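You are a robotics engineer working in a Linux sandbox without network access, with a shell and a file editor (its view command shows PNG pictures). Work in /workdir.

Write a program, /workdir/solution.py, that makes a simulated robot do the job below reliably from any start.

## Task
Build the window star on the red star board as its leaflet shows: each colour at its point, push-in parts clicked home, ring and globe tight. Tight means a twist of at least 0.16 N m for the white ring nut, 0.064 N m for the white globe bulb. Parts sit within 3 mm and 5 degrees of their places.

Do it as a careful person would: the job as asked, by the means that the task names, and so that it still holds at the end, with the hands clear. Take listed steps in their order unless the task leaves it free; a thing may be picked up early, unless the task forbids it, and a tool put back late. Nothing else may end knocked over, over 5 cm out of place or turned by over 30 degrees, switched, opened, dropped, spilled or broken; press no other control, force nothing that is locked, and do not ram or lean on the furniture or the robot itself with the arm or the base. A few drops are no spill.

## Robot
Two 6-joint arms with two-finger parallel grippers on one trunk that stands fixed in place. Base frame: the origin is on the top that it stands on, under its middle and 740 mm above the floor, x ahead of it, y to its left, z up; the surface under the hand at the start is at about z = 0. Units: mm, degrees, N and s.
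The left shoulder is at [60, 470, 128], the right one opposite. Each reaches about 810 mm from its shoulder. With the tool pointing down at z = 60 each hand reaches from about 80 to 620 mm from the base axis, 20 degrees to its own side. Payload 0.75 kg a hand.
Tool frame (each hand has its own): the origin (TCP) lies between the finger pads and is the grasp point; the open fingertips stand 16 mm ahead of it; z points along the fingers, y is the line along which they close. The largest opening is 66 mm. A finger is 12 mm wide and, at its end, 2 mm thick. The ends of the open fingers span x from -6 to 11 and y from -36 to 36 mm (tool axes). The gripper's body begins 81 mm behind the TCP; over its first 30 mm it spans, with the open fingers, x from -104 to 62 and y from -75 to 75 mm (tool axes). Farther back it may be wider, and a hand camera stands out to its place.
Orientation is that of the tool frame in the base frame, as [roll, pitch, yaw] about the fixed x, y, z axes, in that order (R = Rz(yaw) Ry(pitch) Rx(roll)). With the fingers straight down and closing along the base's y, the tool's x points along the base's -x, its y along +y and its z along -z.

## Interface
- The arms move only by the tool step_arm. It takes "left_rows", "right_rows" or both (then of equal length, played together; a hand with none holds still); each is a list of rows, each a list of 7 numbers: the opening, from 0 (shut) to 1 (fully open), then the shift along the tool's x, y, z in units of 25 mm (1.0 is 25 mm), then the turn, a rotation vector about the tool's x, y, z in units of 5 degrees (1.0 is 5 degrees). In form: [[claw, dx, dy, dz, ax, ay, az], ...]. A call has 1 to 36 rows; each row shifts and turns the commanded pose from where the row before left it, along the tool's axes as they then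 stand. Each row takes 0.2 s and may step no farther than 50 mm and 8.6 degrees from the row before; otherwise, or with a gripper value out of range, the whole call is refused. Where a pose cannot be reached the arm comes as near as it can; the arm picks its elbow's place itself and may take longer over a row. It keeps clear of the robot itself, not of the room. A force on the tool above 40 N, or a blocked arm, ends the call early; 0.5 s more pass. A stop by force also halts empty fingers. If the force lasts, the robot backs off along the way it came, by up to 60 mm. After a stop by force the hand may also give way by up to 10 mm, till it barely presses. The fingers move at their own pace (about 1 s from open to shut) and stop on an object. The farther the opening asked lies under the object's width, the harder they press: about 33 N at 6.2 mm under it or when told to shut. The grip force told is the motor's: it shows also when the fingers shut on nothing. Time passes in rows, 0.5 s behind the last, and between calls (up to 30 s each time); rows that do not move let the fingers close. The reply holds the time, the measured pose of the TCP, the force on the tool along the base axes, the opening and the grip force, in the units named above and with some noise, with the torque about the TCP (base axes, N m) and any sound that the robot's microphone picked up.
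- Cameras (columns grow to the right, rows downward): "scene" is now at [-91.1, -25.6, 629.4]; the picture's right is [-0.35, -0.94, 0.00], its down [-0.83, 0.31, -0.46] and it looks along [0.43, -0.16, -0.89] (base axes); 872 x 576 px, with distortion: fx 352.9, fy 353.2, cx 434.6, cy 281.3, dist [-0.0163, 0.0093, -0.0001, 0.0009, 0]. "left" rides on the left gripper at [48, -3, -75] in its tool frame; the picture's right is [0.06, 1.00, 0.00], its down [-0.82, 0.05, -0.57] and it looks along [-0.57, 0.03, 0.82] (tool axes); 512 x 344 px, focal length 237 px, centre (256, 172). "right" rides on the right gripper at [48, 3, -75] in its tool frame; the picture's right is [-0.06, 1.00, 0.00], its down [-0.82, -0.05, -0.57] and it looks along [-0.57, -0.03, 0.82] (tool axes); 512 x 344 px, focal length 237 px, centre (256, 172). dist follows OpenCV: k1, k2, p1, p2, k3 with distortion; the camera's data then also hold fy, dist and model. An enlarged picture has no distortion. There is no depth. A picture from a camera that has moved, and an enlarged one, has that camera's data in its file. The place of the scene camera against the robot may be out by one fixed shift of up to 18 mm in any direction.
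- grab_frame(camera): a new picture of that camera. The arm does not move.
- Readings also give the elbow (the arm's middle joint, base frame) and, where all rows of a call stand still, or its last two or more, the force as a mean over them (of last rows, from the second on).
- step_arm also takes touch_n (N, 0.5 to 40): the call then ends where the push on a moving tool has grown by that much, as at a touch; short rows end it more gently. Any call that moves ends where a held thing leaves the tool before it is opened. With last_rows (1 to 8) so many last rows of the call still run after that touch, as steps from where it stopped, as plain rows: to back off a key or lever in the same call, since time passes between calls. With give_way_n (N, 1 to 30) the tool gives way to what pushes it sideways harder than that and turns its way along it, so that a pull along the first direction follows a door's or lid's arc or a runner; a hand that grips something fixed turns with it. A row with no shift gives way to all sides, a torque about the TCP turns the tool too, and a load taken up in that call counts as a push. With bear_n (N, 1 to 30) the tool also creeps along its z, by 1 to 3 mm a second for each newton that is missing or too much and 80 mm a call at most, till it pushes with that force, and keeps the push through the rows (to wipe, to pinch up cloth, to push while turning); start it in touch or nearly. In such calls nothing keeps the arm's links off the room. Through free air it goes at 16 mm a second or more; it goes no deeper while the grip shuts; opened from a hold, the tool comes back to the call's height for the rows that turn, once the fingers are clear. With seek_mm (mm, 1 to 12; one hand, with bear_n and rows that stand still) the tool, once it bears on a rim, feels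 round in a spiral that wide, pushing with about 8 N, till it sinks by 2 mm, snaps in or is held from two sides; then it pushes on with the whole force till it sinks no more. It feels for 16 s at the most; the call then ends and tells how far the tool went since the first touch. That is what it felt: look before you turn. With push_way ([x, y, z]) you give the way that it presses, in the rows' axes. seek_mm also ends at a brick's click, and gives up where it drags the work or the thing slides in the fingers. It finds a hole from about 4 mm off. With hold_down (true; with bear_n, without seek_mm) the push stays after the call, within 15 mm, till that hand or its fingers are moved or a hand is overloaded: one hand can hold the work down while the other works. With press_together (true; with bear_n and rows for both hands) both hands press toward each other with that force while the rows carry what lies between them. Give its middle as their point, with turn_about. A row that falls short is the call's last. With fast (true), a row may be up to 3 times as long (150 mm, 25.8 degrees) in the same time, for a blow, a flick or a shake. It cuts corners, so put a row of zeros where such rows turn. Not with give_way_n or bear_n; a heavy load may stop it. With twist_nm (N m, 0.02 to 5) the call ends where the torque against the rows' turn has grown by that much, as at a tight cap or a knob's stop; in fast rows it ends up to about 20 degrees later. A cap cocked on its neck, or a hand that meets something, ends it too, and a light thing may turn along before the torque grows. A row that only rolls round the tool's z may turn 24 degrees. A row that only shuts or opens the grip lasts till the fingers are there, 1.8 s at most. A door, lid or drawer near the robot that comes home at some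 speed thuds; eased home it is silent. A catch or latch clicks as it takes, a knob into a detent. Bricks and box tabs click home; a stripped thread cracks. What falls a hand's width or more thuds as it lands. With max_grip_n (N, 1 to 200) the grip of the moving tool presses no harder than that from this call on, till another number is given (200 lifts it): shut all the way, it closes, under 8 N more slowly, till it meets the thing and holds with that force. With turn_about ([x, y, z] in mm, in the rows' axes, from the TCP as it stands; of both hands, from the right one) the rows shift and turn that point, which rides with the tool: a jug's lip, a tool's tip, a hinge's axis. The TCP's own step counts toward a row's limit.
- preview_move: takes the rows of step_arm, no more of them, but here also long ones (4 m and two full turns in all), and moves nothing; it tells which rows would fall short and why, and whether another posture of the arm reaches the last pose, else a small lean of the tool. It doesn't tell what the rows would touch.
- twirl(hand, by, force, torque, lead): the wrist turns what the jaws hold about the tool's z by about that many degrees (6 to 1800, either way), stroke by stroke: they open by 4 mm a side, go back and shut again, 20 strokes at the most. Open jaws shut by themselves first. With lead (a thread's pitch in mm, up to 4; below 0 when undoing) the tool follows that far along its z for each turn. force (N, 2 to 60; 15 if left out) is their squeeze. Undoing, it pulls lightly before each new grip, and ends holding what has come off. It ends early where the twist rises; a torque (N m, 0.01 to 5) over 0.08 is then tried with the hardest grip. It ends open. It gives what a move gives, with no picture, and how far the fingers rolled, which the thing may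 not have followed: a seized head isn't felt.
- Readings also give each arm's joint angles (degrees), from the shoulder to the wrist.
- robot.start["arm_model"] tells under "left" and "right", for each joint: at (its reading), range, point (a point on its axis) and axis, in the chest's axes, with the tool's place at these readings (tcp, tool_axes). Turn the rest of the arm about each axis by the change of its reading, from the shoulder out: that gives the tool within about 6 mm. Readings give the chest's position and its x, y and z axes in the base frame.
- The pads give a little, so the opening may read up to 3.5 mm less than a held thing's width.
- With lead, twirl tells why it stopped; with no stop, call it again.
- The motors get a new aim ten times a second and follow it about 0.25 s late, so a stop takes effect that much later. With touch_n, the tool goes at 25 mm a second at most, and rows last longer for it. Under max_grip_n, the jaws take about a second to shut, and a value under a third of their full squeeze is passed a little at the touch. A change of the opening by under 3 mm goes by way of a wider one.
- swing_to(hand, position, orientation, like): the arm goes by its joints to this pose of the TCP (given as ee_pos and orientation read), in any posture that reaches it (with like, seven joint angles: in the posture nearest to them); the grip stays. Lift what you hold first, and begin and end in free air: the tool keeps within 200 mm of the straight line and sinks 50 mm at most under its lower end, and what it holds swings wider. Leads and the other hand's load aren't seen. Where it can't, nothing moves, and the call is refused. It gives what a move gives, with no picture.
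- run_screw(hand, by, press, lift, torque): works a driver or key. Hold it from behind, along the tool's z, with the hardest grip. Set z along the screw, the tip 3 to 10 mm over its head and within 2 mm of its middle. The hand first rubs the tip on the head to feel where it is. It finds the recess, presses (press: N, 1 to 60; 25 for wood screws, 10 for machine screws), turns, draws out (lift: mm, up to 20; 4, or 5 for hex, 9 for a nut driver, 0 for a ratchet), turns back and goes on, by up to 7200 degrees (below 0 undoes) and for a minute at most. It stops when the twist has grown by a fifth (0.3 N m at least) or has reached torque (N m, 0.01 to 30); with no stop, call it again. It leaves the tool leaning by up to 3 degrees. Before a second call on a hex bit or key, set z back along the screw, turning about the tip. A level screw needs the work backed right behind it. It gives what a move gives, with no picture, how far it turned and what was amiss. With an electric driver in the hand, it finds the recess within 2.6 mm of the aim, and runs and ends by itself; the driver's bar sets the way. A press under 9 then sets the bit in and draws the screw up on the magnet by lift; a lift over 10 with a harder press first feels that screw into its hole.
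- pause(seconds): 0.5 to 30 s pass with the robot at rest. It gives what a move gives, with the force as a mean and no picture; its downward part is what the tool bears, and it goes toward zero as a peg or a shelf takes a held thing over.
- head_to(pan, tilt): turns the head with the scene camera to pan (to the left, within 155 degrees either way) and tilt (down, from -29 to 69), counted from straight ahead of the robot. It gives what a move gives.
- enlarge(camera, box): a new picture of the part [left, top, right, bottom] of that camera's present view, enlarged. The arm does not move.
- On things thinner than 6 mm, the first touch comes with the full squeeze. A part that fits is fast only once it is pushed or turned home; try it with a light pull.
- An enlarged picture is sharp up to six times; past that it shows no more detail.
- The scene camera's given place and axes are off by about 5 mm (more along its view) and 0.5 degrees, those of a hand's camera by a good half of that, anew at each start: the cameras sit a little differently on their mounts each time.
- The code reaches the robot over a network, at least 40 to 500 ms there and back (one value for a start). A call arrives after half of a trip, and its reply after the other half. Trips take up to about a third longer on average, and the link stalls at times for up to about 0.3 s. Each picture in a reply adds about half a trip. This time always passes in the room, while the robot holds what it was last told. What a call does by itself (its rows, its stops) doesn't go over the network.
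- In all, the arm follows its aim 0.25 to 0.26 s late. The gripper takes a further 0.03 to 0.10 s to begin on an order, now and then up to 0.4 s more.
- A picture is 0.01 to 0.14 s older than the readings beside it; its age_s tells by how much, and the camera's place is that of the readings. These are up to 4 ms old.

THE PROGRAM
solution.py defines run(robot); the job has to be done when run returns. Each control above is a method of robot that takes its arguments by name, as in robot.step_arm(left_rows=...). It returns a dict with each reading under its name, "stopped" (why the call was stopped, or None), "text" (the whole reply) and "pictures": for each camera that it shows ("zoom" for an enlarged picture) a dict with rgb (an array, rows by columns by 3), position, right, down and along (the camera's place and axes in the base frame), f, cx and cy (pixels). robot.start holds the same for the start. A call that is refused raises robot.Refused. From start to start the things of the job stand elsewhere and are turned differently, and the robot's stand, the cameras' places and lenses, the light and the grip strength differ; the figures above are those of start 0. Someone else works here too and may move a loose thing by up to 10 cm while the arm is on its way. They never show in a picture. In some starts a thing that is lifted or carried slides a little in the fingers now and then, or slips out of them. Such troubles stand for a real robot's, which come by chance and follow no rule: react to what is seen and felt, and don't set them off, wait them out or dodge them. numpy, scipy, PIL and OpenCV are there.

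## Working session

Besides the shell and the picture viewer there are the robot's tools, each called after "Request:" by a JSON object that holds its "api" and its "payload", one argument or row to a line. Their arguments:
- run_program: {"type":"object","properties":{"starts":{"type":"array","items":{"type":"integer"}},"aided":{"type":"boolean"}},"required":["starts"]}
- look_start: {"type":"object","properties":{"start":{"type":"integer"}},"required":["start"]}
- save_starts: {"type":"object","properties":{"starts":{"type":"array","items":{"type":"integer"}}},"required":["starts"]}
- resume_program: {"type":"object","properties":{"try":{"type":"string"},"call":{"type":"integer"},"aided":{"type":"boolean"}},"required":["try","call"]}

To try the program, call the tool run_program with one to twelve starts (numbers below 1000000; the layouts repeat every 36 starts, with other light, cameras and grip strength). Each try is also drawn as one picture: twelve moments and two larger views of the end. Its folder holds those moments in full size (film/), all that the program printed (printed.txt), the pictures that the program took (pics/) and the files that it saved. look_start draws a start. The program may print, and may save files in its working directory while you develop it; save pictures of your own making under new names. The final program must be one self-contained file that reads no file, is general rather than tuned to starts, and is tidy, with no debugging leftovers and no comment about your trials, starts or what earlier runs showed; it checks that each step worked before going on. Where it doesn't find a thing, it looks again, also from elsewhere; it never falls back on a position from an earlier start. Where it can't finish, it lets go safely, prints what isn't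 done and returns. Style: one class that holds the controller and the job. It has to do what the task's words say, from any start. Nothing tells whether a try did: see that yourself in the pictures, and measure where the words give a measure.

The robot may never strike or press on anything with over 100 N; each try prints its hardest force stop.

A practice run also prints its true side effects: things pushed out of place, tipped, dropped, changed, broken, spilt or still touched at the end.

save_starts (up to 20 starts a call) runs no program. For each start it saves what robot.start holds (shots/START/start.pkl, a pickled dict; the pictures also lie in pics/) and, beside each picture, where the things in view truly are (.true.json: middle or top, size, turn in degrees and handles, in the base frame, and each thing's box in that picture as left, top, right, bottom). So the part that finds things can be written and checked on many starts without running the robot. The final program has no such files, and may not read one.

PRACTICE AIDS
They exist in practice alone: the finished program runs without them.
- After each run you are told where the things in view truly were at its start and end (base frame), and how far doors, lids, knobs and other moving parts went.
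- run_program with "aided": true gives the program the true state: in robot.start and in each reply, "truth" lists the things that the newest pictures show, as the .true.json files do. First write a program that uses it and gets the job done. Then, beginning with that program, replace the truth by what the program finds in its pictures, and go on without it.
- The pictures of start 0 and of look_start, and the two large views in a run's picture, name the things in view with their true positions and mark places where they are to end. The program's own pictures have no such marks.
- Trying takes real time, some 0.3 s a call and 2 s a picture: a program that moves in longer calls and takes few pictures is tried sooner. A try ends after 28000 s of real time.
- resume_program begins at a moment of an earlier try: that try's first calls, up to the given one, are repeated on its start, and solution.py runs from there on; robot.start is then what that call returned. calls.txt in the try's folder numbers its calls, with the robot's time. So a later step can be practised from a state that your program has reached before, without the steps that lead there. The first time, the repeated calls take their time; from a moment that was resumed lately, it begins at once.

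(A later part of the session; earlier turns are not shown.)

```bash
cd /workdir; cat src/f_plan.py src/fb_find.py
```

```text
# ---------------------------------------------------------------- keeping clear

# Boxes (x, y, z ranges) round the gripper's half with y > 0: rail, camera stalk, motor, housing, wrist.
BODY = np.array([((-28, 21), (0, 75), (-97, -68)), ((20, 63), (0, 13), (-98, -73)), ((-47, 12), (0, 22), (-135, -85)),
                 ((-127, -45), (0, 25), (-140, -96)), ((-42, 42), (0, 42), (-225, -130))], float)
# The bench in the board's frame: bulb rack, globe stand, fuse rest, basket; where the leaflets and the wall begin.
BLOCKS = np.array([((109, 131), (-411, -155), (0, 23.5)), ((22, 52), (-411, -375), (0, 23.5)),
                   ((-106, -88), (162, 200), (0, 24)), ((-150, 200), (445, 800), (0, 150))])
LEAFLET_FOOT, LEAFLET_END, LEAFLET_LEAN, WALL = 172.0, -480.0, 30.0, -562.0


def balls_of(kind, pose):
    balls = SHAPES[kind]["balls"]
    return np.c_[carry(pose, balls[:, :3]), balls[:, 3]]


def finger_boxes(opening):
    depths = (0, 3, 7, 12, 18, 26, 38, 86)
    return np.array([((max(-1.2 - 0.37 * far, -31), 8.6 + 0.24 * far),
                      (opening / 2 + 0.1 * near, opening / 2 + min(2 + 0.44 * far, 28)), (16 - far, 16 - near))
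                     for near, far in zip(depths, depths[1:])])


def box_gaps(boxes, points):
    """The distance from each point to the nearest box; below zero inside one."""
    beyond = np.maximum(boxes[:, None, :, 0] - points, points - boxes[:, None, :, 1])
    return (np.linalg.norm(np.maximum(beyond, 0), axis=2) + np.minimum(beyond.max(axis=2), 0)).min(axis=0)


def box_points(boxes):
    """The corners of these boxes and of their mirror images."""
    corners = np.concatenate([boxes[:, (0, 1, 2), ends] for ends in itertools.product((0, 1), repeat=3)])
    return np.r_[corners, corners * [1, -1, 1]]


def beyond_star(points):
    """How far points in the board's frame lie outside its outline."""
    angle = np.radians(np.abs(wrapped(np.degrees(np.arctan2(points[..., 1], points[..., 0])), 72)))
    radius = np.hypot(points[..., 0], points[..., 1])
    return np.maximum(0.438 * (radius * np.cos(angle) - 125) + 0.899 * radius * np.sin(angle), radius - 125)


def beyond_mat(points):
    low, high = np.min(MAT, axis=0), np.max(MAT, axis=0)
    return np.maximum(low - points[..., :2], points[..., :2] - high).max(axis=-1)


def floor_gaps(room, points):
    """The distance of points from the table, the mat and the board."""
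    points = carry(inverse(room["board"]), points)
    height = points[:, 2]
    return np.min([height, np.maximum(beyond_mat(points), height - MAT_TOP),
                   np.maximum(beyond_star(points), height - BOARD_TOP)], axis=0)


def furniture_gaps(room, points):
    """The distance of points from the blocks, the leaflets, the wall and the robot's posts."""
    local = carry(inverse(room["board"]), points)
    facing = turn(Y * LEAFLET_LEAN) @ -X
    gaps = [box_gaps(BLOCKS, local), local[:, 1] - WALL,
            np.maximum((local - X * LEAFLET_FOOT) @ facing, LEAFLET_END - local[:, 1])]
    for x, y, radius, height in room["posts"]:
        gaps.append(np.maximum(np.hypot(points[:, 0] - x, points[:, 1] - y) - radius, points[:, 2] - height))
    return np.min(gaps, axis=0)


def clearance(room, tool, boxes):
    """The room that these boxes of the gripper have: to the floor, and to everything else."""
    points = carry(tool, box_points(boxes))
    balls = carry(inverse(tool), room["balls"][:, :3])
    balls[:, 1] = np.abs(balls[:, 1])
    near = ((balls > boxes[:, :, 0].min(axis=0) - 30) & (balls < boxes[:, :, 1].max(axis=0) + 30)).all(axis=1)
    to_balls = (box_gaps(boxes, balls[near]) - room["balls"][near, 3]).min(initial=25)
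    return floor_gaps(room, points).min(), min(furniture_gaps(room, points).min(), to_balls)


def load_clearance(room, balls):
    """The room that a carried thing has."""
    points, others = balls[:, :3], room["balls"]
    others = others[((others[:, :3] > points.min(axis=0) - 35) & (others[:, :3] < points.max(axis=0) + 35)).all(axis=1)]
    gaps = (np.linalg.norm(points[:, None] - others[:, :3], axis=2) - others[:, 3]).min(axis=1, initial=30)
    return (np.min([gaps, floor_gaps(room, points), furniture_gaps(room, points)], axis=0) - balls[:, 3]).min()


def strain(arm, joints):
    """How awkward a posture is; infinite where the arm cannot hold it."""
    if joints is None:
        return math.inf
    spare = np.minimum(joints - arm["range"][:, 0], arm["range"][:, 1] - joints).min()
    bend = joints[2] - arm["crook"]
    if spare < 5 or bend < 20 or joints[4] < 14:
        return math.inf
    return (2 * ramp(spare, 15, 5) + 6 * ramp(bend, 60, 20) ** 2 + 3 * ramp(joints[4], 40, 14) ** 2
            + abs(joints[3]) / 60 + abs(joints[5]) / 200)


def grip_pose(height, spin, tilt, pinch):
    """The tool's pose in a part's frame: pinching its axis at a height, leaning from it by tilt."""
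    return pose_of(Z * height, turn(Z * spin) @ turn(Y * -tilt) @ DOWN) @ pose_of(-pinch)


def hover_over(tool, share=1.0):
    return shifted(tool, share * (25 * Z - 20 * tool[:3, 2]))


def pose_cost(room, arm, tools, opening):
    """How awkward and how tight a row of tool poses is; infinite if one of them will not do."""
    cost = max(strain(arm, joints_for(arm, tool)) for tool in (*tools[:2], tools[-1]))
    body, fingers = math.inf, math.inf
    for tool in tools:
        if math.isinf(cost) or body < 7 or fingers < 1:
            return math.inf
        body = min(body, *clearance(room, tool, BODY))
        floor, aside = clearance(room, tool, finger_boxes(opening))
        fingers = min(fingers, aside if floor > -0.5 else floor)
    if body < 7 or fingers < 1:
        return math.inf
    return cost + 8 * ramp(body, 22, 7) ** 2 + 10 * ramp(fingers, 9, 1) ** 2


def raised(arm, joints, height):
    """A posture with the tool lifted to a height, and drawn in as far as that takes."""
    tool = tool_at(arm, joints)
    inward = unit((arm["shoulder"] - tool[:3, 3]) * [1, 1, 0])
    for distance in range(0, 200, 15):
        lifted = joints_for(arm, shifted(tool, Z * max(height - tool[2, 3], 0) + inward * distance))
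        if strain(arm, lifted) < math.inf and lifted[2] > min(joints[2], 50) - 1:
            return lifted
    return joints


def route(room, arm, start, goal, opening, load):
    """The postures by which the arm gets clear from one to another; load holds balls in the tool's frame."""
    def gap(joints):
        tool = tool_at(arm, joints)
        gaps = [*clearance(room, tool, BODY), *clearance(room, tool, finger_boxes(opening))]
        if load is not None:
            gaps.append(load_clearance(room, np.c_[carry(tool, load[:, :3]), load[:, 3]]))
        return min(gaps)

    def shortfall(stops):
        worst = 0.0
        for first, second in zip(stops, stops[1:]):
            count = math.ceil((np.abs(second - first) * [1, 1, 1, 0.5, 0.5, 0.3]).max() / 2.5) + 1
            for joints in np.linspace(first, second, count + 1)[1:]:
                wanted = min(22, *(own - 1 + 1.5 * np.abs(joints - end).max() for end, own in ends))
                worst = max(worst, wanted - gap(joints))
        return worst

    ends, best = [(start, gap(start)), (goal, gap(goal))], None
    for height, tucked in ((0, False), (115, False), (170, False), (230, False), (170, True), (0, True)):
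        stops = [start, raised(arm, start, height), raised(arm, goal, height), goal]
        if tucked:
            stops[2:2] = [np.array([max(end[0], 12), -15, 100, 0, 95, end[5]]) for end in (start, goal)]
        lacking = shortfall(stops)
        if best is None or lacking < best[0] - 1:
            best = lacking, stops[1:]
        if lacking <= 0:
            break
    return best[1]


def grip_choices(kind, poses, tilt):
    """The tool poses, none too slanted, that hold a part at this tilt, as (cost, spin, tool, pose)."""
    choices = []
    for spin, grip in grips_at(kind, tilt):
        for pose in poses:
            tool = pose @ grip
            if tool[2, 2] < -0.45 and abs(tool[2, 1]) < 0.3:
                choices.append(((angle_between(tool[:3, 2], -Z) / 25) ** 2 + 10 * abs(tool[2, 1]), spin, tool, pose))
    return choices


@functools.cache
def grips_at(kind, tilt):
    hold = HOLDS[kind]
    return [(spin, grip_pose(hold["height"], spin, tilt, hold["pinch"])) for spin in range(0, 360, 12)]


def best_choice(room, arm, choices, opening, lift):
    """The cheapest of these grips that the arm can take, hover over and lift by `lift`."""
    best = (math.inf, None, None)
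    strained = [(cost + strain(arm, joints_for(arm, tool)), cost, tool, pose) for cost, _, tool, pose in choices]
    for bound, cost, tool, pose in sorted(strained, key=lambda choice: choice[0]):
        if bound >= best[0] - 0.1:
            break
        cost += pose_cost(room, arm, [tool, hover_over(tool), hover_over(tool, 0.5), shifted(tool, Z * lift)], opening)
        if cost < best[0]:
            best = cost, tool, pose
    return best


def plan_transfer(room, arm, kind, pose, goals, lift):
    """The best way to take a part to one of its goal poses without a change of grip."""
    hold, options = HOLDS[kind], []
    for tilt in hold["tilts"]:
        takes = grip_choices(kind, [pose], tilt)
        sets = grip_choices(kind, goals, tilt) if takes else []
        blind = 4 * (abs(tilt - CAMERA_TILT) < hold["blind"])
        for spin in range(0, 72, 12) if kind == "star" else [None]:
            pair = [[choice for choice in choices if spin in (None, choice[1] % 72)] for choices in (takes, sets)]
            if all(pair):
                options.append((blind + sum(min(choice[0] for choice in choices) for choices in pair), blind, *pair))
    best = {"cost": math.inf}
    for bound, blind, takes, sets in sorted(options, key=lambda option: option[0]):
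        if bound >= best["cost"]:
            break
        take_cost, take, _ = best_choice(room, arm, takes, hold["opening"], 40)
        if take_cost + blind < best["cost"]:
            set_cost, put, goal = best_choice(room, arm, sets, hold["opening"], lift)
            if blind + take_cost + set_cost < best["cost"]:
                best = {"cost": blind + take_cost + set_cost, "grip": inverse(pose) @ take, "put": put, "goal": goal}
    return best


def seated(kind, pose, seats):
    """The pose in a seat that takes the least turning from this one."""
    seat = max(seats, key=lambda seat: seat[:3, 2] @ pose[:3, 2])
    rotation = lean(pose[:3, 2], seat[:3, 2]) @ pose[:3, :3]
    if kind == "star":
        rotation = turn(Z * wrapped(bearing(seat[:3, 0]) - bearing(rotation[:, 0]), 72)) @ rotation
    return pose_of(seat[:3, 3], rotation)


# ---------------------------------------------------------------- finding parts

# The colour that gives a part away, and the angles from the upright at which it can rest.
LOOKS = {
    "star": ("gold", (0,)),
    "globe": ("white", (0, 70, 125, 180)),
    "holder": ("white", (0, 98, 180)),
    "nut": ("white", (0, 30, 90)),
    **{colour: (colour, (0, 40, 84)) for colour in BULB_COLOURS},
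    "sleeve": ("green", (0, 97, 180)),
    "cup": ("glint", (0, 22, 45, 90, 180)),
    "fuse": ("glint", (90,)),
}


def floor_height(room, points):
    local = carry(inverse(room["board"]), points)
    return np.where(beyond_star(local) < 0, room["deck"], np.where(beyond_mat(local) < 0, MAT_TOP, 0.0))


def on_bench(room, point, margin):
    """Whether a point lies over the table, in front of the leaflets and the wall."""
    local = carry(inverse(room["board"]), point)
    behind = min((local - X * LEAFLET_FOOT) @ turn(Y * LEAFLET_LEAN) @ X, local[1] - LEAFLET_END)
    return behind < margin and WALL - margin < local[1] < 445 and -420 < local[0] < 370


def rested(room, kind, pose, eye):
    """The pose slid along the line of sight until the part rests on what is under it."""
    ray = pose[:3, 3] - eye
    shifts = np.linspace(40, -40, 81)[:, None] * ray / min(ray[2], -1)
    points = carry(pose, SHAPES[kind]["hull"]) + shifts[:, None]
    gaps = (points[..., 2] - floor_height(room, points)).min(axis=1)
    first = np.argmax(gaps < 0.5)
    return shifted(pose, shifts[first] - Z * max(gaps[first], -0.5))


def shrunk(view, scale):
    """The view at a lower resolution."""
    rgb = cv2.resize(view["rgb"], None, fx=scale, fy=scale, interpolation=cv2.INTER_AREA)
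    cover = cv2.resize(view["cover"], rgb.shape[1::-1], interpolation=cv2.INTER_NEAREST)
    return dict(view, rgb=rgb, cover=cover, maps={}, f=view["f"] * scale, centre=(view["centre"] + 0.5) * scale - 0.5)


def edge_maps(view):
    """For each of eight directions, how near each pixel is to an edge that faces that way."""
    if "edges" not in view["maps"]:
        smooth = cv2.GaussianBlur(view["rgb"], (0, 0), 0.6)
        right, down = cv2.Sobel(smooth, -1, 1, 0, scale=1 / 8), cv2.Sobel(smooth, -1, 0, 1, scale=1 / 8)
        doubled = ((right + 1j * down) ** 2).sum(axis=2)
        strength = ramp(np.sqrt(np.abs(doubled)) / (12 + 0.15 * smooth.mean(axis=2)), 0.08, 0.35)
        maps = [(strength * np.maximum(np.cos(np.angle(doubled) - math.tau * k / 8), 0) ** 2).astype(np.float32)
                for k in range(8)]
        view["maps"]["edges"] = np.array([cv2.GaussianBlur(edges, (0, 0), 0.8) for edges in maps])
    return view["maps"]["edges"]


def seeds_of(room, view, kind):
    """The points near which such a part may lie."""
    blur, least = {"star": (30, 0.4), "fuse": (3, 0.12), "cup": (9, 0.1), "nut": (10, 0.25)}.get(kind, (5, 0.35))
    shade = cv2.GaussianBlur(colour_map(view, LOOKS[kind][0]) * (view["cover"] == 0), (0, 0), blur)
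    pixels = np.argwhere((shade > least) & (shade == cv2.dilate(shade, np.ones((15, 15)))))
    seeds = []
    for pixel in sorted(pixels, key=lambda pixel: -shade[tuple(pixel)]):
        point = on_level(view, pixel[::-1], 8 + 0.8 * SHAPES[kind]["high"])
        if on_bench(room, point, 30) and all(np.linalg.norm(point - other) > 20 for other in seeds):
            seeds.append(point)
    return seeds[:10]


def guesses_at(view, kind, seed):
    """For each way that a part can rest, the pose near a seed that suits the view best, the best first."""
    eye, shape, guesses = view["pose"][:3, 3], SHAPES[kind], []
    reach = np.arange(-24, 25, 2)
    shifts = np.stack(np.meshgrid(reach, reach), axis=-1).reshape(-1, 1, 2)
    if kind == "star":
        poses = [pose_of(seed, turn(Z * yaw)) for yaw in range(0, 72, 4)]
    else:
        poses = [pose_of(seed, turn(Z * yaw) @ turn(Y * tilt)) for tilt in LOOKS[kind][1]
                 for yaw in np.linspace(0, 180 if kind == "fuse" else 360, round(17 * math.sin(math.radians(tilt))) + 1, False)]

    def pick(maps, layers, pixels):
        columns, rows = np.moveaxis(np.round(pixels).astype(int) + shifts, -1, 0)
        rows, columns = np.clip(rows, 0, maps.shape[1] - 1), np.clip(columns, 0, maps.shape[2] - 1)
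        return maps[layers, rows, columns]

    edges = edge_maps(view) * (view["cover"] == 0)
    for pose in poses:
        points, tangents, normals, colours = (column[::2] for column in outline(shape, carry(inverse(pose), eye)))
        pixels = project(view, carry(pose, points))
        across = across_edges(view, carry(pose, points), tangents @ pose[:3, :3].T, normals @ pose[:3, :3].T)
        layers = np.round(np.arctan2(across[:, 1], across[:, 0]) * 16 / math.tau).astype(int) % 8
        scores = pick(edges, layers, pixels).mean(axis=1)
        painted = (colours != "inner") & (colours != "any")
        for colour in set(colours[painted]):
            shade, chosen = colour_map(view, colour)[None], colours == colour
            scores += 0.6 * (pick(shade, 0, (pixels - 2.5 * across)[chosen])
                             - 0.5 * pick(shade, 0, (pixels + 2.5 * across)[chosen])).sum(axis=1) / painted.sum()
        if kind == "globe":
            scores += (pick(edges, layers[~painted], pixels[~painted]) - 0.15).sum(axis=1) / 40
        centre = on_level(view, project(view, seed) + shifts[scores.argmax(), 0], seed[2])
        guesses.append((scores.max() + 0.04 * (pose[2, 2] > 0.99), pose_of(centre, pose[:3, :3])))
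    return sorted(guesses, key=lambda guess: -guess[0])


def merit(view, kind, found):
    """How well a fit shows that the part is there."""
    if found["count"] < 15:
        return 0.0
    edges, pose = found["edges"], found["pose"]
    painted = (edges["colours"] != "inner") & (edges["colours"] != "any")
    inside = edges["pixels"] - 2 * edges["scale"][:, None] * edges["across"]
    fill = [sample(colour_map(view, colour), inside[edges["colours"] == colour]) for colour in set(edges["colours"][painted])]
    score = found["share"]
    if kind == "globe":
        score = found["matched"][painted].mean() + (found["matched"][~painted] - 0.35).sum() / 80 if painted.any() else 0
    if kind == "fuse":
        cap = np.array([(0, y, z) for y in (-1.5, 0, 1.5) for z in (11.5, 13, 14.5)])
        ends = [[sample(view["rgb"], project(view, carry(pose, way * (cap + Z * beyond)))) for beyond in (0, 9)] for way in (1, -1)]
        score *= ramp(min(np.abs(np.log((end + 8) / (ground + 8))).mean() for end, ground in ends), 0.08, 0.25)
    elif kind == "cup":
        disc = [heading(angle) * radius for angle in range(0, 360, 15) for radius in (10, 13, 16)]
        score *= ramp(sample(colour_map(view, "glint"), project(view, carry(pose, disc))).mean(), 0.02, 0.12)
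    else:
        score *= ramp(np.concatenate(fill or [[0]]).mean(), 0.1, 0.5)
    return score * ramp(len(painted) / edges["total"], 0.3, 0.8)


def settle(room, view, kind, pose):
    """Fits a guess to the view."""
    eye, upright = view["pose"][:3, 3], abs(pose[2, 2]) > 0.995
    lean_doubt = 0.3 if upright else 12
    finest = max(spreads_for(kind)[-1], 1.3 * np.linalg.norm(pose[:3, 3] - eye) / view["f"])
    for spreads in ([3, 2, 1.5, 1.2], [1.2, finest]):
        found = fit([view], SHAPES[kind], rested(room, kind, pose, eye), [5, 5, 1.5, lean_doubt, lean_doubt, 12], spreads)
        pose = found["pose"]
    if kind != "star":
        pose = pose_of(pose[:3, 3]) if pose[2, 2] > 0.985 else axis_pose(pose[:3, 3], pose[:3, 2])
    return {"kind": kind, "pose": pose, "merit": merit(view, kind, found) + 0.05 * (pose[2, 2] > 0.99), "placed": False}


def find_parts(room, view, kinds, known=()):
    """The parts of these kinds that a view shows, apart from the known ones."""
    middle = on_level(view, view["centre"], 20)
    view = dict(view, cover=np.zeros(view["rgb"].shape[:2], np.uint8) if view["cover"] is None else view["cover"].copy())
    small = shrunk(view, min(np.linalg.norm(middle - view["pose"][:3, 3]) / view["f"], 1))
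    parts, hidden = [], list(known)
    for kind in (kind for kind in LOOKS if kind in kinds):
        tried = []
        while True:
            for part in hidden:
                for picture in (view, small):
                    if part["kind"] != "star":
                        cover_up(picture, SHAPES[part["kind"]], part["pose"])
            seeds = [seed for seed in seeds_of(room, small, kind) if all(np.linalg.norm(seed - old) > 8 for old in tried)]
            hidden = []
            for seed in seeds:
                tried.append(seed)
                guesses = guesses_at(small, kind, seed)
                fits = [settle(room, view, kind, pose) for score, pose in guesses[:4] if score > max(0.28, guesses[0][0] - 0.15)]
                best = max((part for part in fits if on_bench(room, part["pose"][:3, 3], 0)), key=lambda part: part["merit"], default=None)
                D.seen.append((kind, seed, guesses[0][0], best))  #dev
                if best and best["merit"] > 0.4 and all(np.linalg.norm(best["pose"][:3, 3] - other["pose"][:3, 3]) > 16 for other in parts):
                    parts.append(best)
                    hidden.append(best)
            if not hidden:
                break
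    return parts
```

```bash
cd /workdir; cat src/g_control.py src/h_job.py
```

```text
# ---------------------------------------------------------------- the job


class Trouble(Exception):
    """A step did not work out."""


class StarBuilder:
    """The controller and the job."""

    def __init__(self, robot):
        self.robot = robot
        self.reading = robot.start
        self.arms = {hand: new_arm(robot.start, hand) for hand in SIDE}
        self.balance = {camera: np.ones(3) for camera in ("scene", *SIDE)}
        self.overview = None
        self.scene_fix = np.eye(4)
        self.board = None
        self.parts = []
        self.sounds = ""

    # ------------------------------------------------------------ moving

    def call(self, control, **arguments):
        reply = getattr(self.robot, control)(**arguments)
        self.sounds += str(reply.get("heard") or "")
        if "clock" in reply:
            self.reading = reply
            for hand, arm in self.arms.items():
                arm["read"] = read_pose(reply, hand)
        D.call(self, control, arguments, reply)  #dev
        return reply

    def joints(self, hand):
        return backward(self.arms[hand], self.arms[hand]["read"])

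    def tool(self, hand):
        return tool_at(self.arms[hand], self.joints(hand))

    def width(self, hand):
        return self.reading[f"{hand}_gripper_width"]

    def load(self, hand):
        """What the shoulder joint bears beyond the arm's weight, as an upward force on the tool."""
        arm, force = self.arms[hand], np.array(self.reading[f"{hand}_wrist_force"])
        wrist = carry(arm["read"], -Z * arm["hand"]) - arm["shoulder"]
        return force[2] - force[:2] @ wrist[:2] * wrist[2] / (wrist[:2] @ wrist[:2])

    def follow(self, hand, path, pace, free=True, rest=0, **options):
        """Drives the joints through a list of readings at up to `pace` mm a row.

        Each joint is aimed ahead by its friction. `free` says that the move ends in free air,
        where the slack of the joints can be measured anew.
        """
        arm, last = self.arms[hand], self.joints(hand)
        aims = [arm["aim"]]
        for joints in path:
            arm["lead"] = np.clip(arm["lead"] + (joints - last) / 0.1, -1, 1)
            start, end, last = aims[-1], forward(arm, joints + arm["slack"] + arm["lead"] * FRICTION), joints
            step = step_between(start, end)
            count = math.ceil(max(np.linalg.norm(step[:3]) / pace, np.linalg.norm(step[3:]) / 8.4, 1))
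            aims += [moved(start, step * (k + 1) / count) for k in range(count)]
        aims += aims[-1:] * rest
        for first in range(0, len(aims) - 1, 36):
            part = aims[first:first + 37]
            steps = [inverse(start) @ end for start, end in zip(part, part[1:])]
            rows = [np.r_[arm["opening"] / FULL_OPENING, step[:3, 3] / 25, turn_of(step) / 5].tolist() for step in steps]
            stopped = self.call("step_arm", **{f"{hand}_rows": rows}, **options)["stopped"]
            if stopped:
                self.forget_aim(hand)
                raise Trouble(stopped)
        arm["aim"] = aims[-1]
        if free:
            self.learn_slack(hand, last)

    def learn_slack(self, hand, wanted):
        arm = self.arms[hand]
        arm["slack"] = np.clip(arm["slack"] + wanted - self.joints(hand), USUAL_SLACK - 2, USUAL_SLACK + 2)
        self.forget_aim(hand)

    def forget_aim(self, hand):
        """Reckons the aim anew from where the arm rests."""
        arm = self.arms[hand]
        arm["aim"] = forward(arm, self.joints(hand) + arm["slack"] + arm["lead"] * FRICTION)

    def move(self, hand, goal, pace=20, **options):
        """Moves the tool along a straight line."""
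        start = self.tool(hand)
        step = step_between(start, goal)
        count = math.ceil(max(np.linalg.norm(step[:3]) / (0.8 * pace), np.linalg.norm(step[3:]) / 7, 1))
        path = [joints_for(self.arms[hand], moved(start, step * (k + 1) / count)) for k in range(count)]
        if any(joints is None for joints in path):
            raise Trouble("out of reach")
        self.follow(hand, path, pace, **options)

    def swing(self, hand, stops):
        """Moves the joints evenly from posture to posture."""
        arm, path = self.arms[hand], [self.joints(hand)]
        for stop in stops:
            poses = [forward(arm, joints) for joints in np.linspace(path[-1], stop, 9)]
            steps = np.array([step_between(first, second) for first, second in zip(poses, poses[1:])])
            rows = max(np.linalg.norm(steps[:, :3], axis=1).max() / 4.5, np.linalg.norm(steps[:, 3:], axis=1).max())
            path += list(np.linspace(path[-1], stop, math.ceil(rows - 0.01) + 1)[1:])
        self.follow(hand, path[1:], 48, rest=1)

    def roll(self, hand, degrees, pace, rest=0, **options):
        """Turns the last joint alone; tells whether a twist stopped it."""
        arm, count = self.arms[hand], max(math.ceil(abs(degrees) / pace), 1)
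        rows = [[arm["opening"] / FULL_OPENING, 0, 0, 0, 0, 0, angle / 5] for angle in [degrees / count] * count + [0] * rest]
        stopped = self.call("step_arm", **{f"{hand}_rows": rows}, **options)["stopped"]
        arm["aim"] = arm["read"] if stopped else arm["aim"] @ pose_of(0 * X, turn(Z * degrees))
        return bool(stopped)

    def room(self, without=None):
        """All that the hands have to keep clear of."""
        balls = [balls_of(part["kind"], part["pose"]) for part in self.parts if part is not without]
        posts = [(0, 0, 55, 700)]
        for arm in self.arms.values():
            x, y, _ = arm["shoulder"] + arm["errors"][9:12]
            posts += [(x, y, 106, 10), (x, y, 68, 80), (x, y, 50, 150)]
        edge = [carry(self.board, [LEAFLET_FOOT, LEAFLET_END, 0] + turn(Y * LEAFLET_LEAN) @ Z * up) for up in range(0, 310, 15)]
        studs = [carry(self.board, pin + Z * 30) for pin in (*PINS, 0 * X)]
        balls += [(*point, 7) for point in edge + studs] + [(*carry(self.board, (-40, y, 30)), 3) for y in (14, -14)]
        return {"board": self.board, "deck": BOARD_TOP, "posts": posts, "balls": np.vstack(balls)}

    def travel(self, hand, goal):
        """Takes the tool, and what it holds, to a pose by a clear way."""
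        arm, joints = self.arms[hand], joints_for(self.arms[hand], goal)
        if joints is None:
            raise Trouble("out of reach")
        part = arm["part"]
        load = None if part is None else balls_of(part["kind"], arm["held"])
        self.swing(hand, route(self.room(part), arm, self.joints(hand), joints, max(self.width(hand), arm["opening"]), load))

    def grip(self, hand, opening, squeeze=200):
        self.arms[hand]["opening"] = float(np.clip(opening, 0, FULL_OPENING))
        rows = [[self.arms[hand]["opening"] / FULL_OPENING, 0, 0, 0, 0, 0, 0]]
        self.call("step_arm", **{f"{hand}_rows": rows}, max_grip_n=squeeze)

    def lower(self, hand, goal, point, tolerance, rounds=3):
        """Brings the tool down in short steps, steering a point that rides with it onto its place.

        The joints stick when they change direction, so they are kept going one way.
        """
        def miss():
            return carry(goal, point) - carry(self.tool(hand), point)

        for attempt in range(rounds):
            if attempt or miss()[2] > -12:
                self.move(hand, shifted(goal, Z * 18))
            self.move(hand, shifted(goal, Z * 7), 8, rest=1)
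            self.arms[hand]["drags"].append(self.load(hand))
            for height in (5, 3.4, 2, 0.8, -0.2):
                self.move(hand, shifted(self.tool(hand), miss() + Z * height), rest=1)
                D.note('  lower', miss())  #dev
                if height <= 2 and np.linalg.norm(miss()[:2]) < tolerance + 0.2 * attempt:
                    return

    # ------------------------------------------------------------ looking

    def zoom(self, camera, view, centre, radius):
        """An enlarged picture of a ball round a point."""
        size = np.array(view["rgb"].shape[1::-1])
        pixels = project(view, centre + radius * np.r_[view["pose"][:3, :2].T, -view["pose"][:3, :2].T])
        half = size / 2 * np.clip((np.ptp(pixels, axis=0) / size).max(), 1 / 6, 1)
        middle = np.clip(project(view, centre), half, size - half)
        box = [round(value) for value in (*(middle - half), *(middle + half))]
        return self.call("enlarge", camera=camera, box=box)["pictures"]["zoom"]

    def turn_head(self, pan, tilt):
        self.call("head_to", pan=pan, tilt=tilt)
        self.overview = self.call("grab_frame", camera="scene")["pictures"]["scene"]

    def scene_view(self, centre, radius):
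        wide = make_view(self.overview, self.scene_fix @ picture_pose(self.overview))
        picture = self.zoom("scene", wide, centre, radius)
        return make_view(picture, self.scene_fix @ picture_pose(picture), self.balance["scene"])

    def hand_view(self, hand, centre=None, radius=None):
        """A picture from a hand's camera, enlarged round a point if one is given."""
        arm = self.arms[hand]
        if centre is None:
            picture = self.call("grab_frame", camera=hand)["pictures"][hand]
        else:
            wide = make_view(arm["picture"], self.tool(hand) @ true_mount(arm))
            picture = self.zoom(hand, wide, centre, radius)
        arm["read"] = shifted(picture_pose(picture), -arm["camera_shift"]) @ inverse(arm["mount"])
        view = make_view(picture, self.tool(hand) @ true_mount(arm), self.balance[hand])
        view["cover"] = finger_cover(view, self.tool(hand), self.width(hand))
        return view

    def rebalance(self, camera, view):
        gains = white_balance(view["rgb"])
        if gains is not None:
            self.balance[camera] = self.balance[camera] * gains
            view.update(rgb=view["rgb"] * gains.astype(np.float32), maps={})

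    def find_board(self):
        """Finds the board, and levels the scene camera by it."""
        self.turn_head(-15, 52)
        view = make_view(self.overview, picture_pose(self.overview))
        self.rebalance("scene", view)
        patches = blobs(cv2.morphologyEx(colour_map(view, "board"), cv2.MORPH_CLOSE, np.ones((3, 3))) > 0.5, 300)
        for patch in patches[:3]:
            centre = on_level(view, patch, BOARD_TOP).mean(axis=0)
            close = self.scene_view(centre, 170)
            self.rebalance("scene", close)
            found = max((fit([close], BOARD, pose_of(centre - Z * BOARD_TOP, turn(Z * yaw)), [20, 20, 20, 1, 1, 15],
                             [8, 6, 4, 2, 1, 1]) for yaw in (0, -20, 20)), key=lambda found: found["count"])
            if found["share"] < 0.5:
                continue
            views = [close] + [self.scene_view(carry(found["pose"], Y * side), 190) for side in (300, -300)]
            found = fit(views, BOARD_AND_MAT, found["pose"], [20, 20, 20, 1, 1, 3], [4, 2, 1, 1, 0.6, 0.6])
            self.board = pose_of(found["pose"][:3, 3] * [1, 1, 0], turn(Z * bearing(found["pose"][:3, 0])))
            self.scene_fix = self.board @ inverse(found["pose"])
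            D.note('board', found["pose"][:3, 3], turn_of(found["pose"]), found["share"])  #dev
            return
        raise Trouble("the star board is not in sight")

    def sight_board(self, hand, view, doubt=1.0):
        """Where this hand's camera sees the board; None if it does not."""
        arm = self.arms[hand]
        spreads = [spread for spread in (8, 5, 3, 2) if spread <= 2 * doubt] + [1, 0.6, 0.6]
        found = fit([view], BOARD, self.board, doubt * np.array([3, 3, 3, 0.7, 0.7, 0.7]), spreads)
        D.note('sight', step_between(self.board, found["pose"]), found["share"], found["count"])  #dev
        if found["share"] < 0.5 or found["count"] < 30:
            return None
        seen = inverse(view["pose"]) @ found["pose"]
        arm["sightings"].append({"joints": self.joints(hand), "seen": seen,
                                 "weight": weight_of(found, [0.4, 0.4, 0.4, 0.15, 0.15, 0.15])})
        for _ in range(2):
            calibrate(arm, self.board)
        view["pose"] = self.tool(hand) @ true_mount(arm)
        return view["pose"] @ seen

    def sight_fingers(self, hand, view):
        """Measures where the camera sits on the hand."""
        arm = self.arms[hand]
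        inside = dict(view, pose=true_mount(arm), cover=None)
        found = fit([inside], finger_drawing(self.width(hand)), np.eye(4), [3, 3, 3, 0.3, 0.3, 0.3], [3, 2, 1, 0.5, 0.4])
        D.note('fingers', step_between(np.eye(4), found["pose"]), found["share"])  #dev
        if found["share"] > 0.6:
            arm["sightings"].append({"joints": None, "seen": inverse(inside["pose"]) @ found["pose"],
                                     "weight": weight_of(found, [0.2, 0.2, 0.2, 0.2, 0.2, 0.2])})
            calibrate(arm, self.board)
            view["pose"] = self.tool(hand) @ true_mount(arm)
            view["cover"] = finger_cover(view, self.tool(hand), self.width(hand))

    def calibrate_arm(self, hand):
        """Looks at the board from several sides."""
        arm = self.arms[hand]
        outward = bearing(self.board[:3, 3] - arm["shoulder"])
        beyond = max(np.linalg.norm((self.board[:3, 3] - arm["shoulder"])[:2]) - 500, 0)
        for back, height, tilt, roll in ((0, 150, 0, 0), (20, 125, 5, -70), (-30, 110, 0, 70), (130, 125, 20, 0)):
            position = self.board[:3, 3] - heading(outward) * (back + 0.35 * beyond) + Z * height
            rotation = turn(Z * outward) @ turn(Y * -(tilt + 0.14 * beyond)) @ DOWN @ turn(Z * roll)
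            self.travel(hand, pose_of(position, rotation))
            view = self.hand_view(hand)
            self.rebalance(hand, view)
            self.sight_fingers(hand, view)
            self.sight_board(hand, view, 6 if len(arm["sightings"]) < 4 else 2)

    def park(self, hand):
        self.travel(hand, pose_of(self.arms[hand]["shoulder"] + [190, 0, 200], DOWN))

    # ------------------------------------------------------------ taking and placing

    def close_view(self, hand, kind, centre, margin):
        """A hand's picture that a part fills."""
        shape = SHAPES[kind]
        if kind == "star":
            return self.hand_view(hand)
        return self.hand_view(hand, centre, max(shape["high"], shape["radius"]) + margin)

    def look_at(self, hand, part):
        """Measures a loose part from close by; tells whether it lies where it was thought to."""
        kind, pose = part["kind"], part["pose"]
        view = self.close_view(hand, kind, pose[:3, 3], 16)
        lean_doubt = 0.3 if pose[2, 2] > 0.995 else 5
        found = fit([view], SHAPES[kind], pose, [4, 4, 1, lean_doubt, lean_doubt, 8], spreads_for(kind))
        D.note('look', step_between(pose, found["pose"]), found["share"], D.err(kind, found["pose"])); D.dump('look_' + kind, view, pose=found["pose"])  #dev
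        if found["share"] < 0.3:
            return False
        part["pose"] = found["pose"]
        return True

    def take(self, hand, part, grip):
        arm, hold = self.arms[hand], HOLDS[part["kind"]]
        arm["opening"] = hold["opening"]
        self.travel(hand, hover_over(part["pose"] @ grip))
        if not self.look_at(hand, part):
            raise Trouble("it is not where it was")
        tool = part["pose"] @ grip
        self.move(hand, shifted(tool, Z * 14))
        self.lower(hand, tool, hold["pinch"], 1.0, 1)
        self.move(hand, shifted(self.tool(hand), carry(tool, hold["pinch"]) - carry(self.tool(hand), hold["pinch"])), free=False)
        self.grip(hand, 0, 8)
        arm["held"] = inverse(self.tool(hand)) @ part["pose"]
        self.grip(hand, 0)
        arm["part"] = part
        D.note('grip', self.width(hand), step_between(inverse(grip), arm["held"]), D.err(part["kind"], part["pose"]))  #dev
        if self.width(hand) < 0.5 * hold["width"]:
            arm["part"] = None
            self.move(hand, hover_over(self.tool(hand)))
            raise Trouble("the fingers shut on nothing")
        self.move(hand, shifted(self.tool(hand), Z * 40))

    def measure_held(self, hand, view):
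        """Finds how the part sits in the fingers, where it may have slid or turned."""
        arm = self.arms[hand]
        kind, best = arm["part"]["kind"], None
        inside, pinch = dict(view, pose=true_mount(arm)), pose_of(HOLDS[kind]["pinch"])
        if kind != "star":
            inside["cover"] = None
        for angle in (0, 12, -12, 25, -25, 40, -40):
            start = pinch @ pose_of(0 * X, turn(Y * angle)) @ inverse(pinch) @ arm["held"]
            found = fit([inside], SHAPES[kind], start, [3, 2, 2, 4, 8, 4], spreads_for(kind))
            if best is None or found["share"] > best["share"] + 0.02:
                best = found
            if best["share"] > 0.5 and angle < 0:
                break
        D.note('held', step_between(arm["held"], best["pose"]), best["share"], D.err(kind, self.tool(hand) @ best["pose"])); D.dump('held_' + kind, inside, pose=best["pose"], prior=arm["held"])  #dev
        arm["held"] = best["pose"]

    def sight_place(self, hand, place, put):
        """Measures the held part and its place with the same camera; returns how far the place seems shifted."""
        arm, kind = self.arms[hand], place["kind"]
        hover = shifted(put, Z * (place["entry"] + 22))
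        if place["socket"] is None:
            self.travel(hand, hover)
            view, seat = self.hand_view(hand), place["poses"][0][:3, 3]
            board = None if kind == "star" else self.sight_board(hand, view)
            if kind != "star":
                view = self.close_view(hand, kind, (self.tool(hand) @ arm["held"])[:3, 3], 10)
            self.measure_held(hand, view)
            return np.zeros(3) if board is None else carry(board, seat) - carry(self.board, seat)
        shape, centre = place["socket"][0], carry(self.board, place["socket"][1])
        aside = unit((centre - carry(hover, CAMERA_MOUNT)) * [1, 1, 0]) * (1.6 * SHAPES[kind]["radius"] - 11)
        self.travel(hand, shifted(hover, aside))
        view = self.close_view(hand, kind, 0.75 * (self.tool(hand) @ arm["held"])[:3, 3] + 0.25 * centre, 16)
        self.measure_held(hand, view)
        cover_up(view, SHAPES[kind], self.tool(hand) @ arm["held"])
        found = max((fit([view], shape, pose_of(centre + shift), [2, 2, 0.5, 0.5, 0.5, 0.1], [1, 0.6, 0.4, 0.25, 0.2], pose_of(centre))
                     for shift in (0 * X, *(1.5 * heading(angle) for angle in range(0, 360, 60)))),
                    key=lambda found: found["count"])
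        D.note('mouth', found["pose"][:3, 3] - centre, found["share"], found["count"]); D.dump('mouth_' + kind, view, pose=found["pose"], shape=shape)  #dev
        return found["pose"][:3, 3] - centre if found["count"] > 25 else np.zeros(3)

    def press(self, hand, goal, tip, entry, force):
        """Slides the held part down to its seat; returns how far above it the part stopped.

        Where the part resists, the joints are aimed so that the push goes straight down.
        """
        def height():
            return (carry(self.tool(hand), tip) - carry(goal, tip))[2]

        arm, push = self.arms[hand], 0.0
        drag = np.median(arm["drags"][-7:])
        for _ in range(50):
            before = height()
            joints = joints_for(arm, shifted(goal, Z * (before - (5 if 8 < before < entry - 5 else 2.5))))
            self.follow(hand, [joints + give(arm, joints) * push], 48, free=False)
            load, moving = self.load(hand) - drag, before - height() > 0.8
            D.note('  push', push, carry(self.tool(hand), tip) - carry(goal, tip), load, self.sounds, D.near(arm["part"]["kind"], goal @ arm["held"]))  #dev
            if "snap" in self.sounds or "click" in self.sounds:
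                break
            if moving:
                push = min(push, max(load - 1, 0))
                if load < 1.5 and height() > entry:
                    self.learn_slack(hand, joints)
            elif load > (force if height() < 7 else LIGHT):
                break
            elif load > 1.5:
                push += 2 if push < 6 else 4
            else:
                arm["slack"][1] += 0.25
        return height()

    def ease(self, hand):
        """Takes the push off."""
        self.follow(hand, [self.joints(hand)], 15, free=False)

    def insert(self, hand, place, put):
        """Sets the held part on its place and pushes it home; tells whether it got there."""
        arm, kind = self.arms[hand], place["kind"]
        for attempt in range(4):
            shift = self.sight_place(hand, place, put)
            seats = [shifted(self.board @ pose, shift) for pose in place["poses"]]
            goal = seated(kind, put @ arm["held"], seats) @ inverse(arm["held"])
            tip = carry(arm["held"], Z * (0 if kind == "fuse" else SHAPES[kind]["low"]))
            self.lower(hand, shifted(goal, Z * (place["entry"] + 2)), tip, 0.6)
            self.sounds = ""
            height = self.press(hand, goal, tip, place["entry"], place["force"])
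            self.ease(hand)
            if height < 5:
                return True
            self.move(hand, shifted(self.tool(hand), Z * (place["entry"] + 15 - height)))
        return False

    def release(self, hand):
        arm = self.arms[hand]
        arm["part"]["pose"] = self.tool(hand) @ arm["held"]
        self.grip(hand, HOLDS[arm["part"]["kind"]]["opening"])
        arm["part"] = None
        self.move(hand, hover_over(self.tool(hand)))
```

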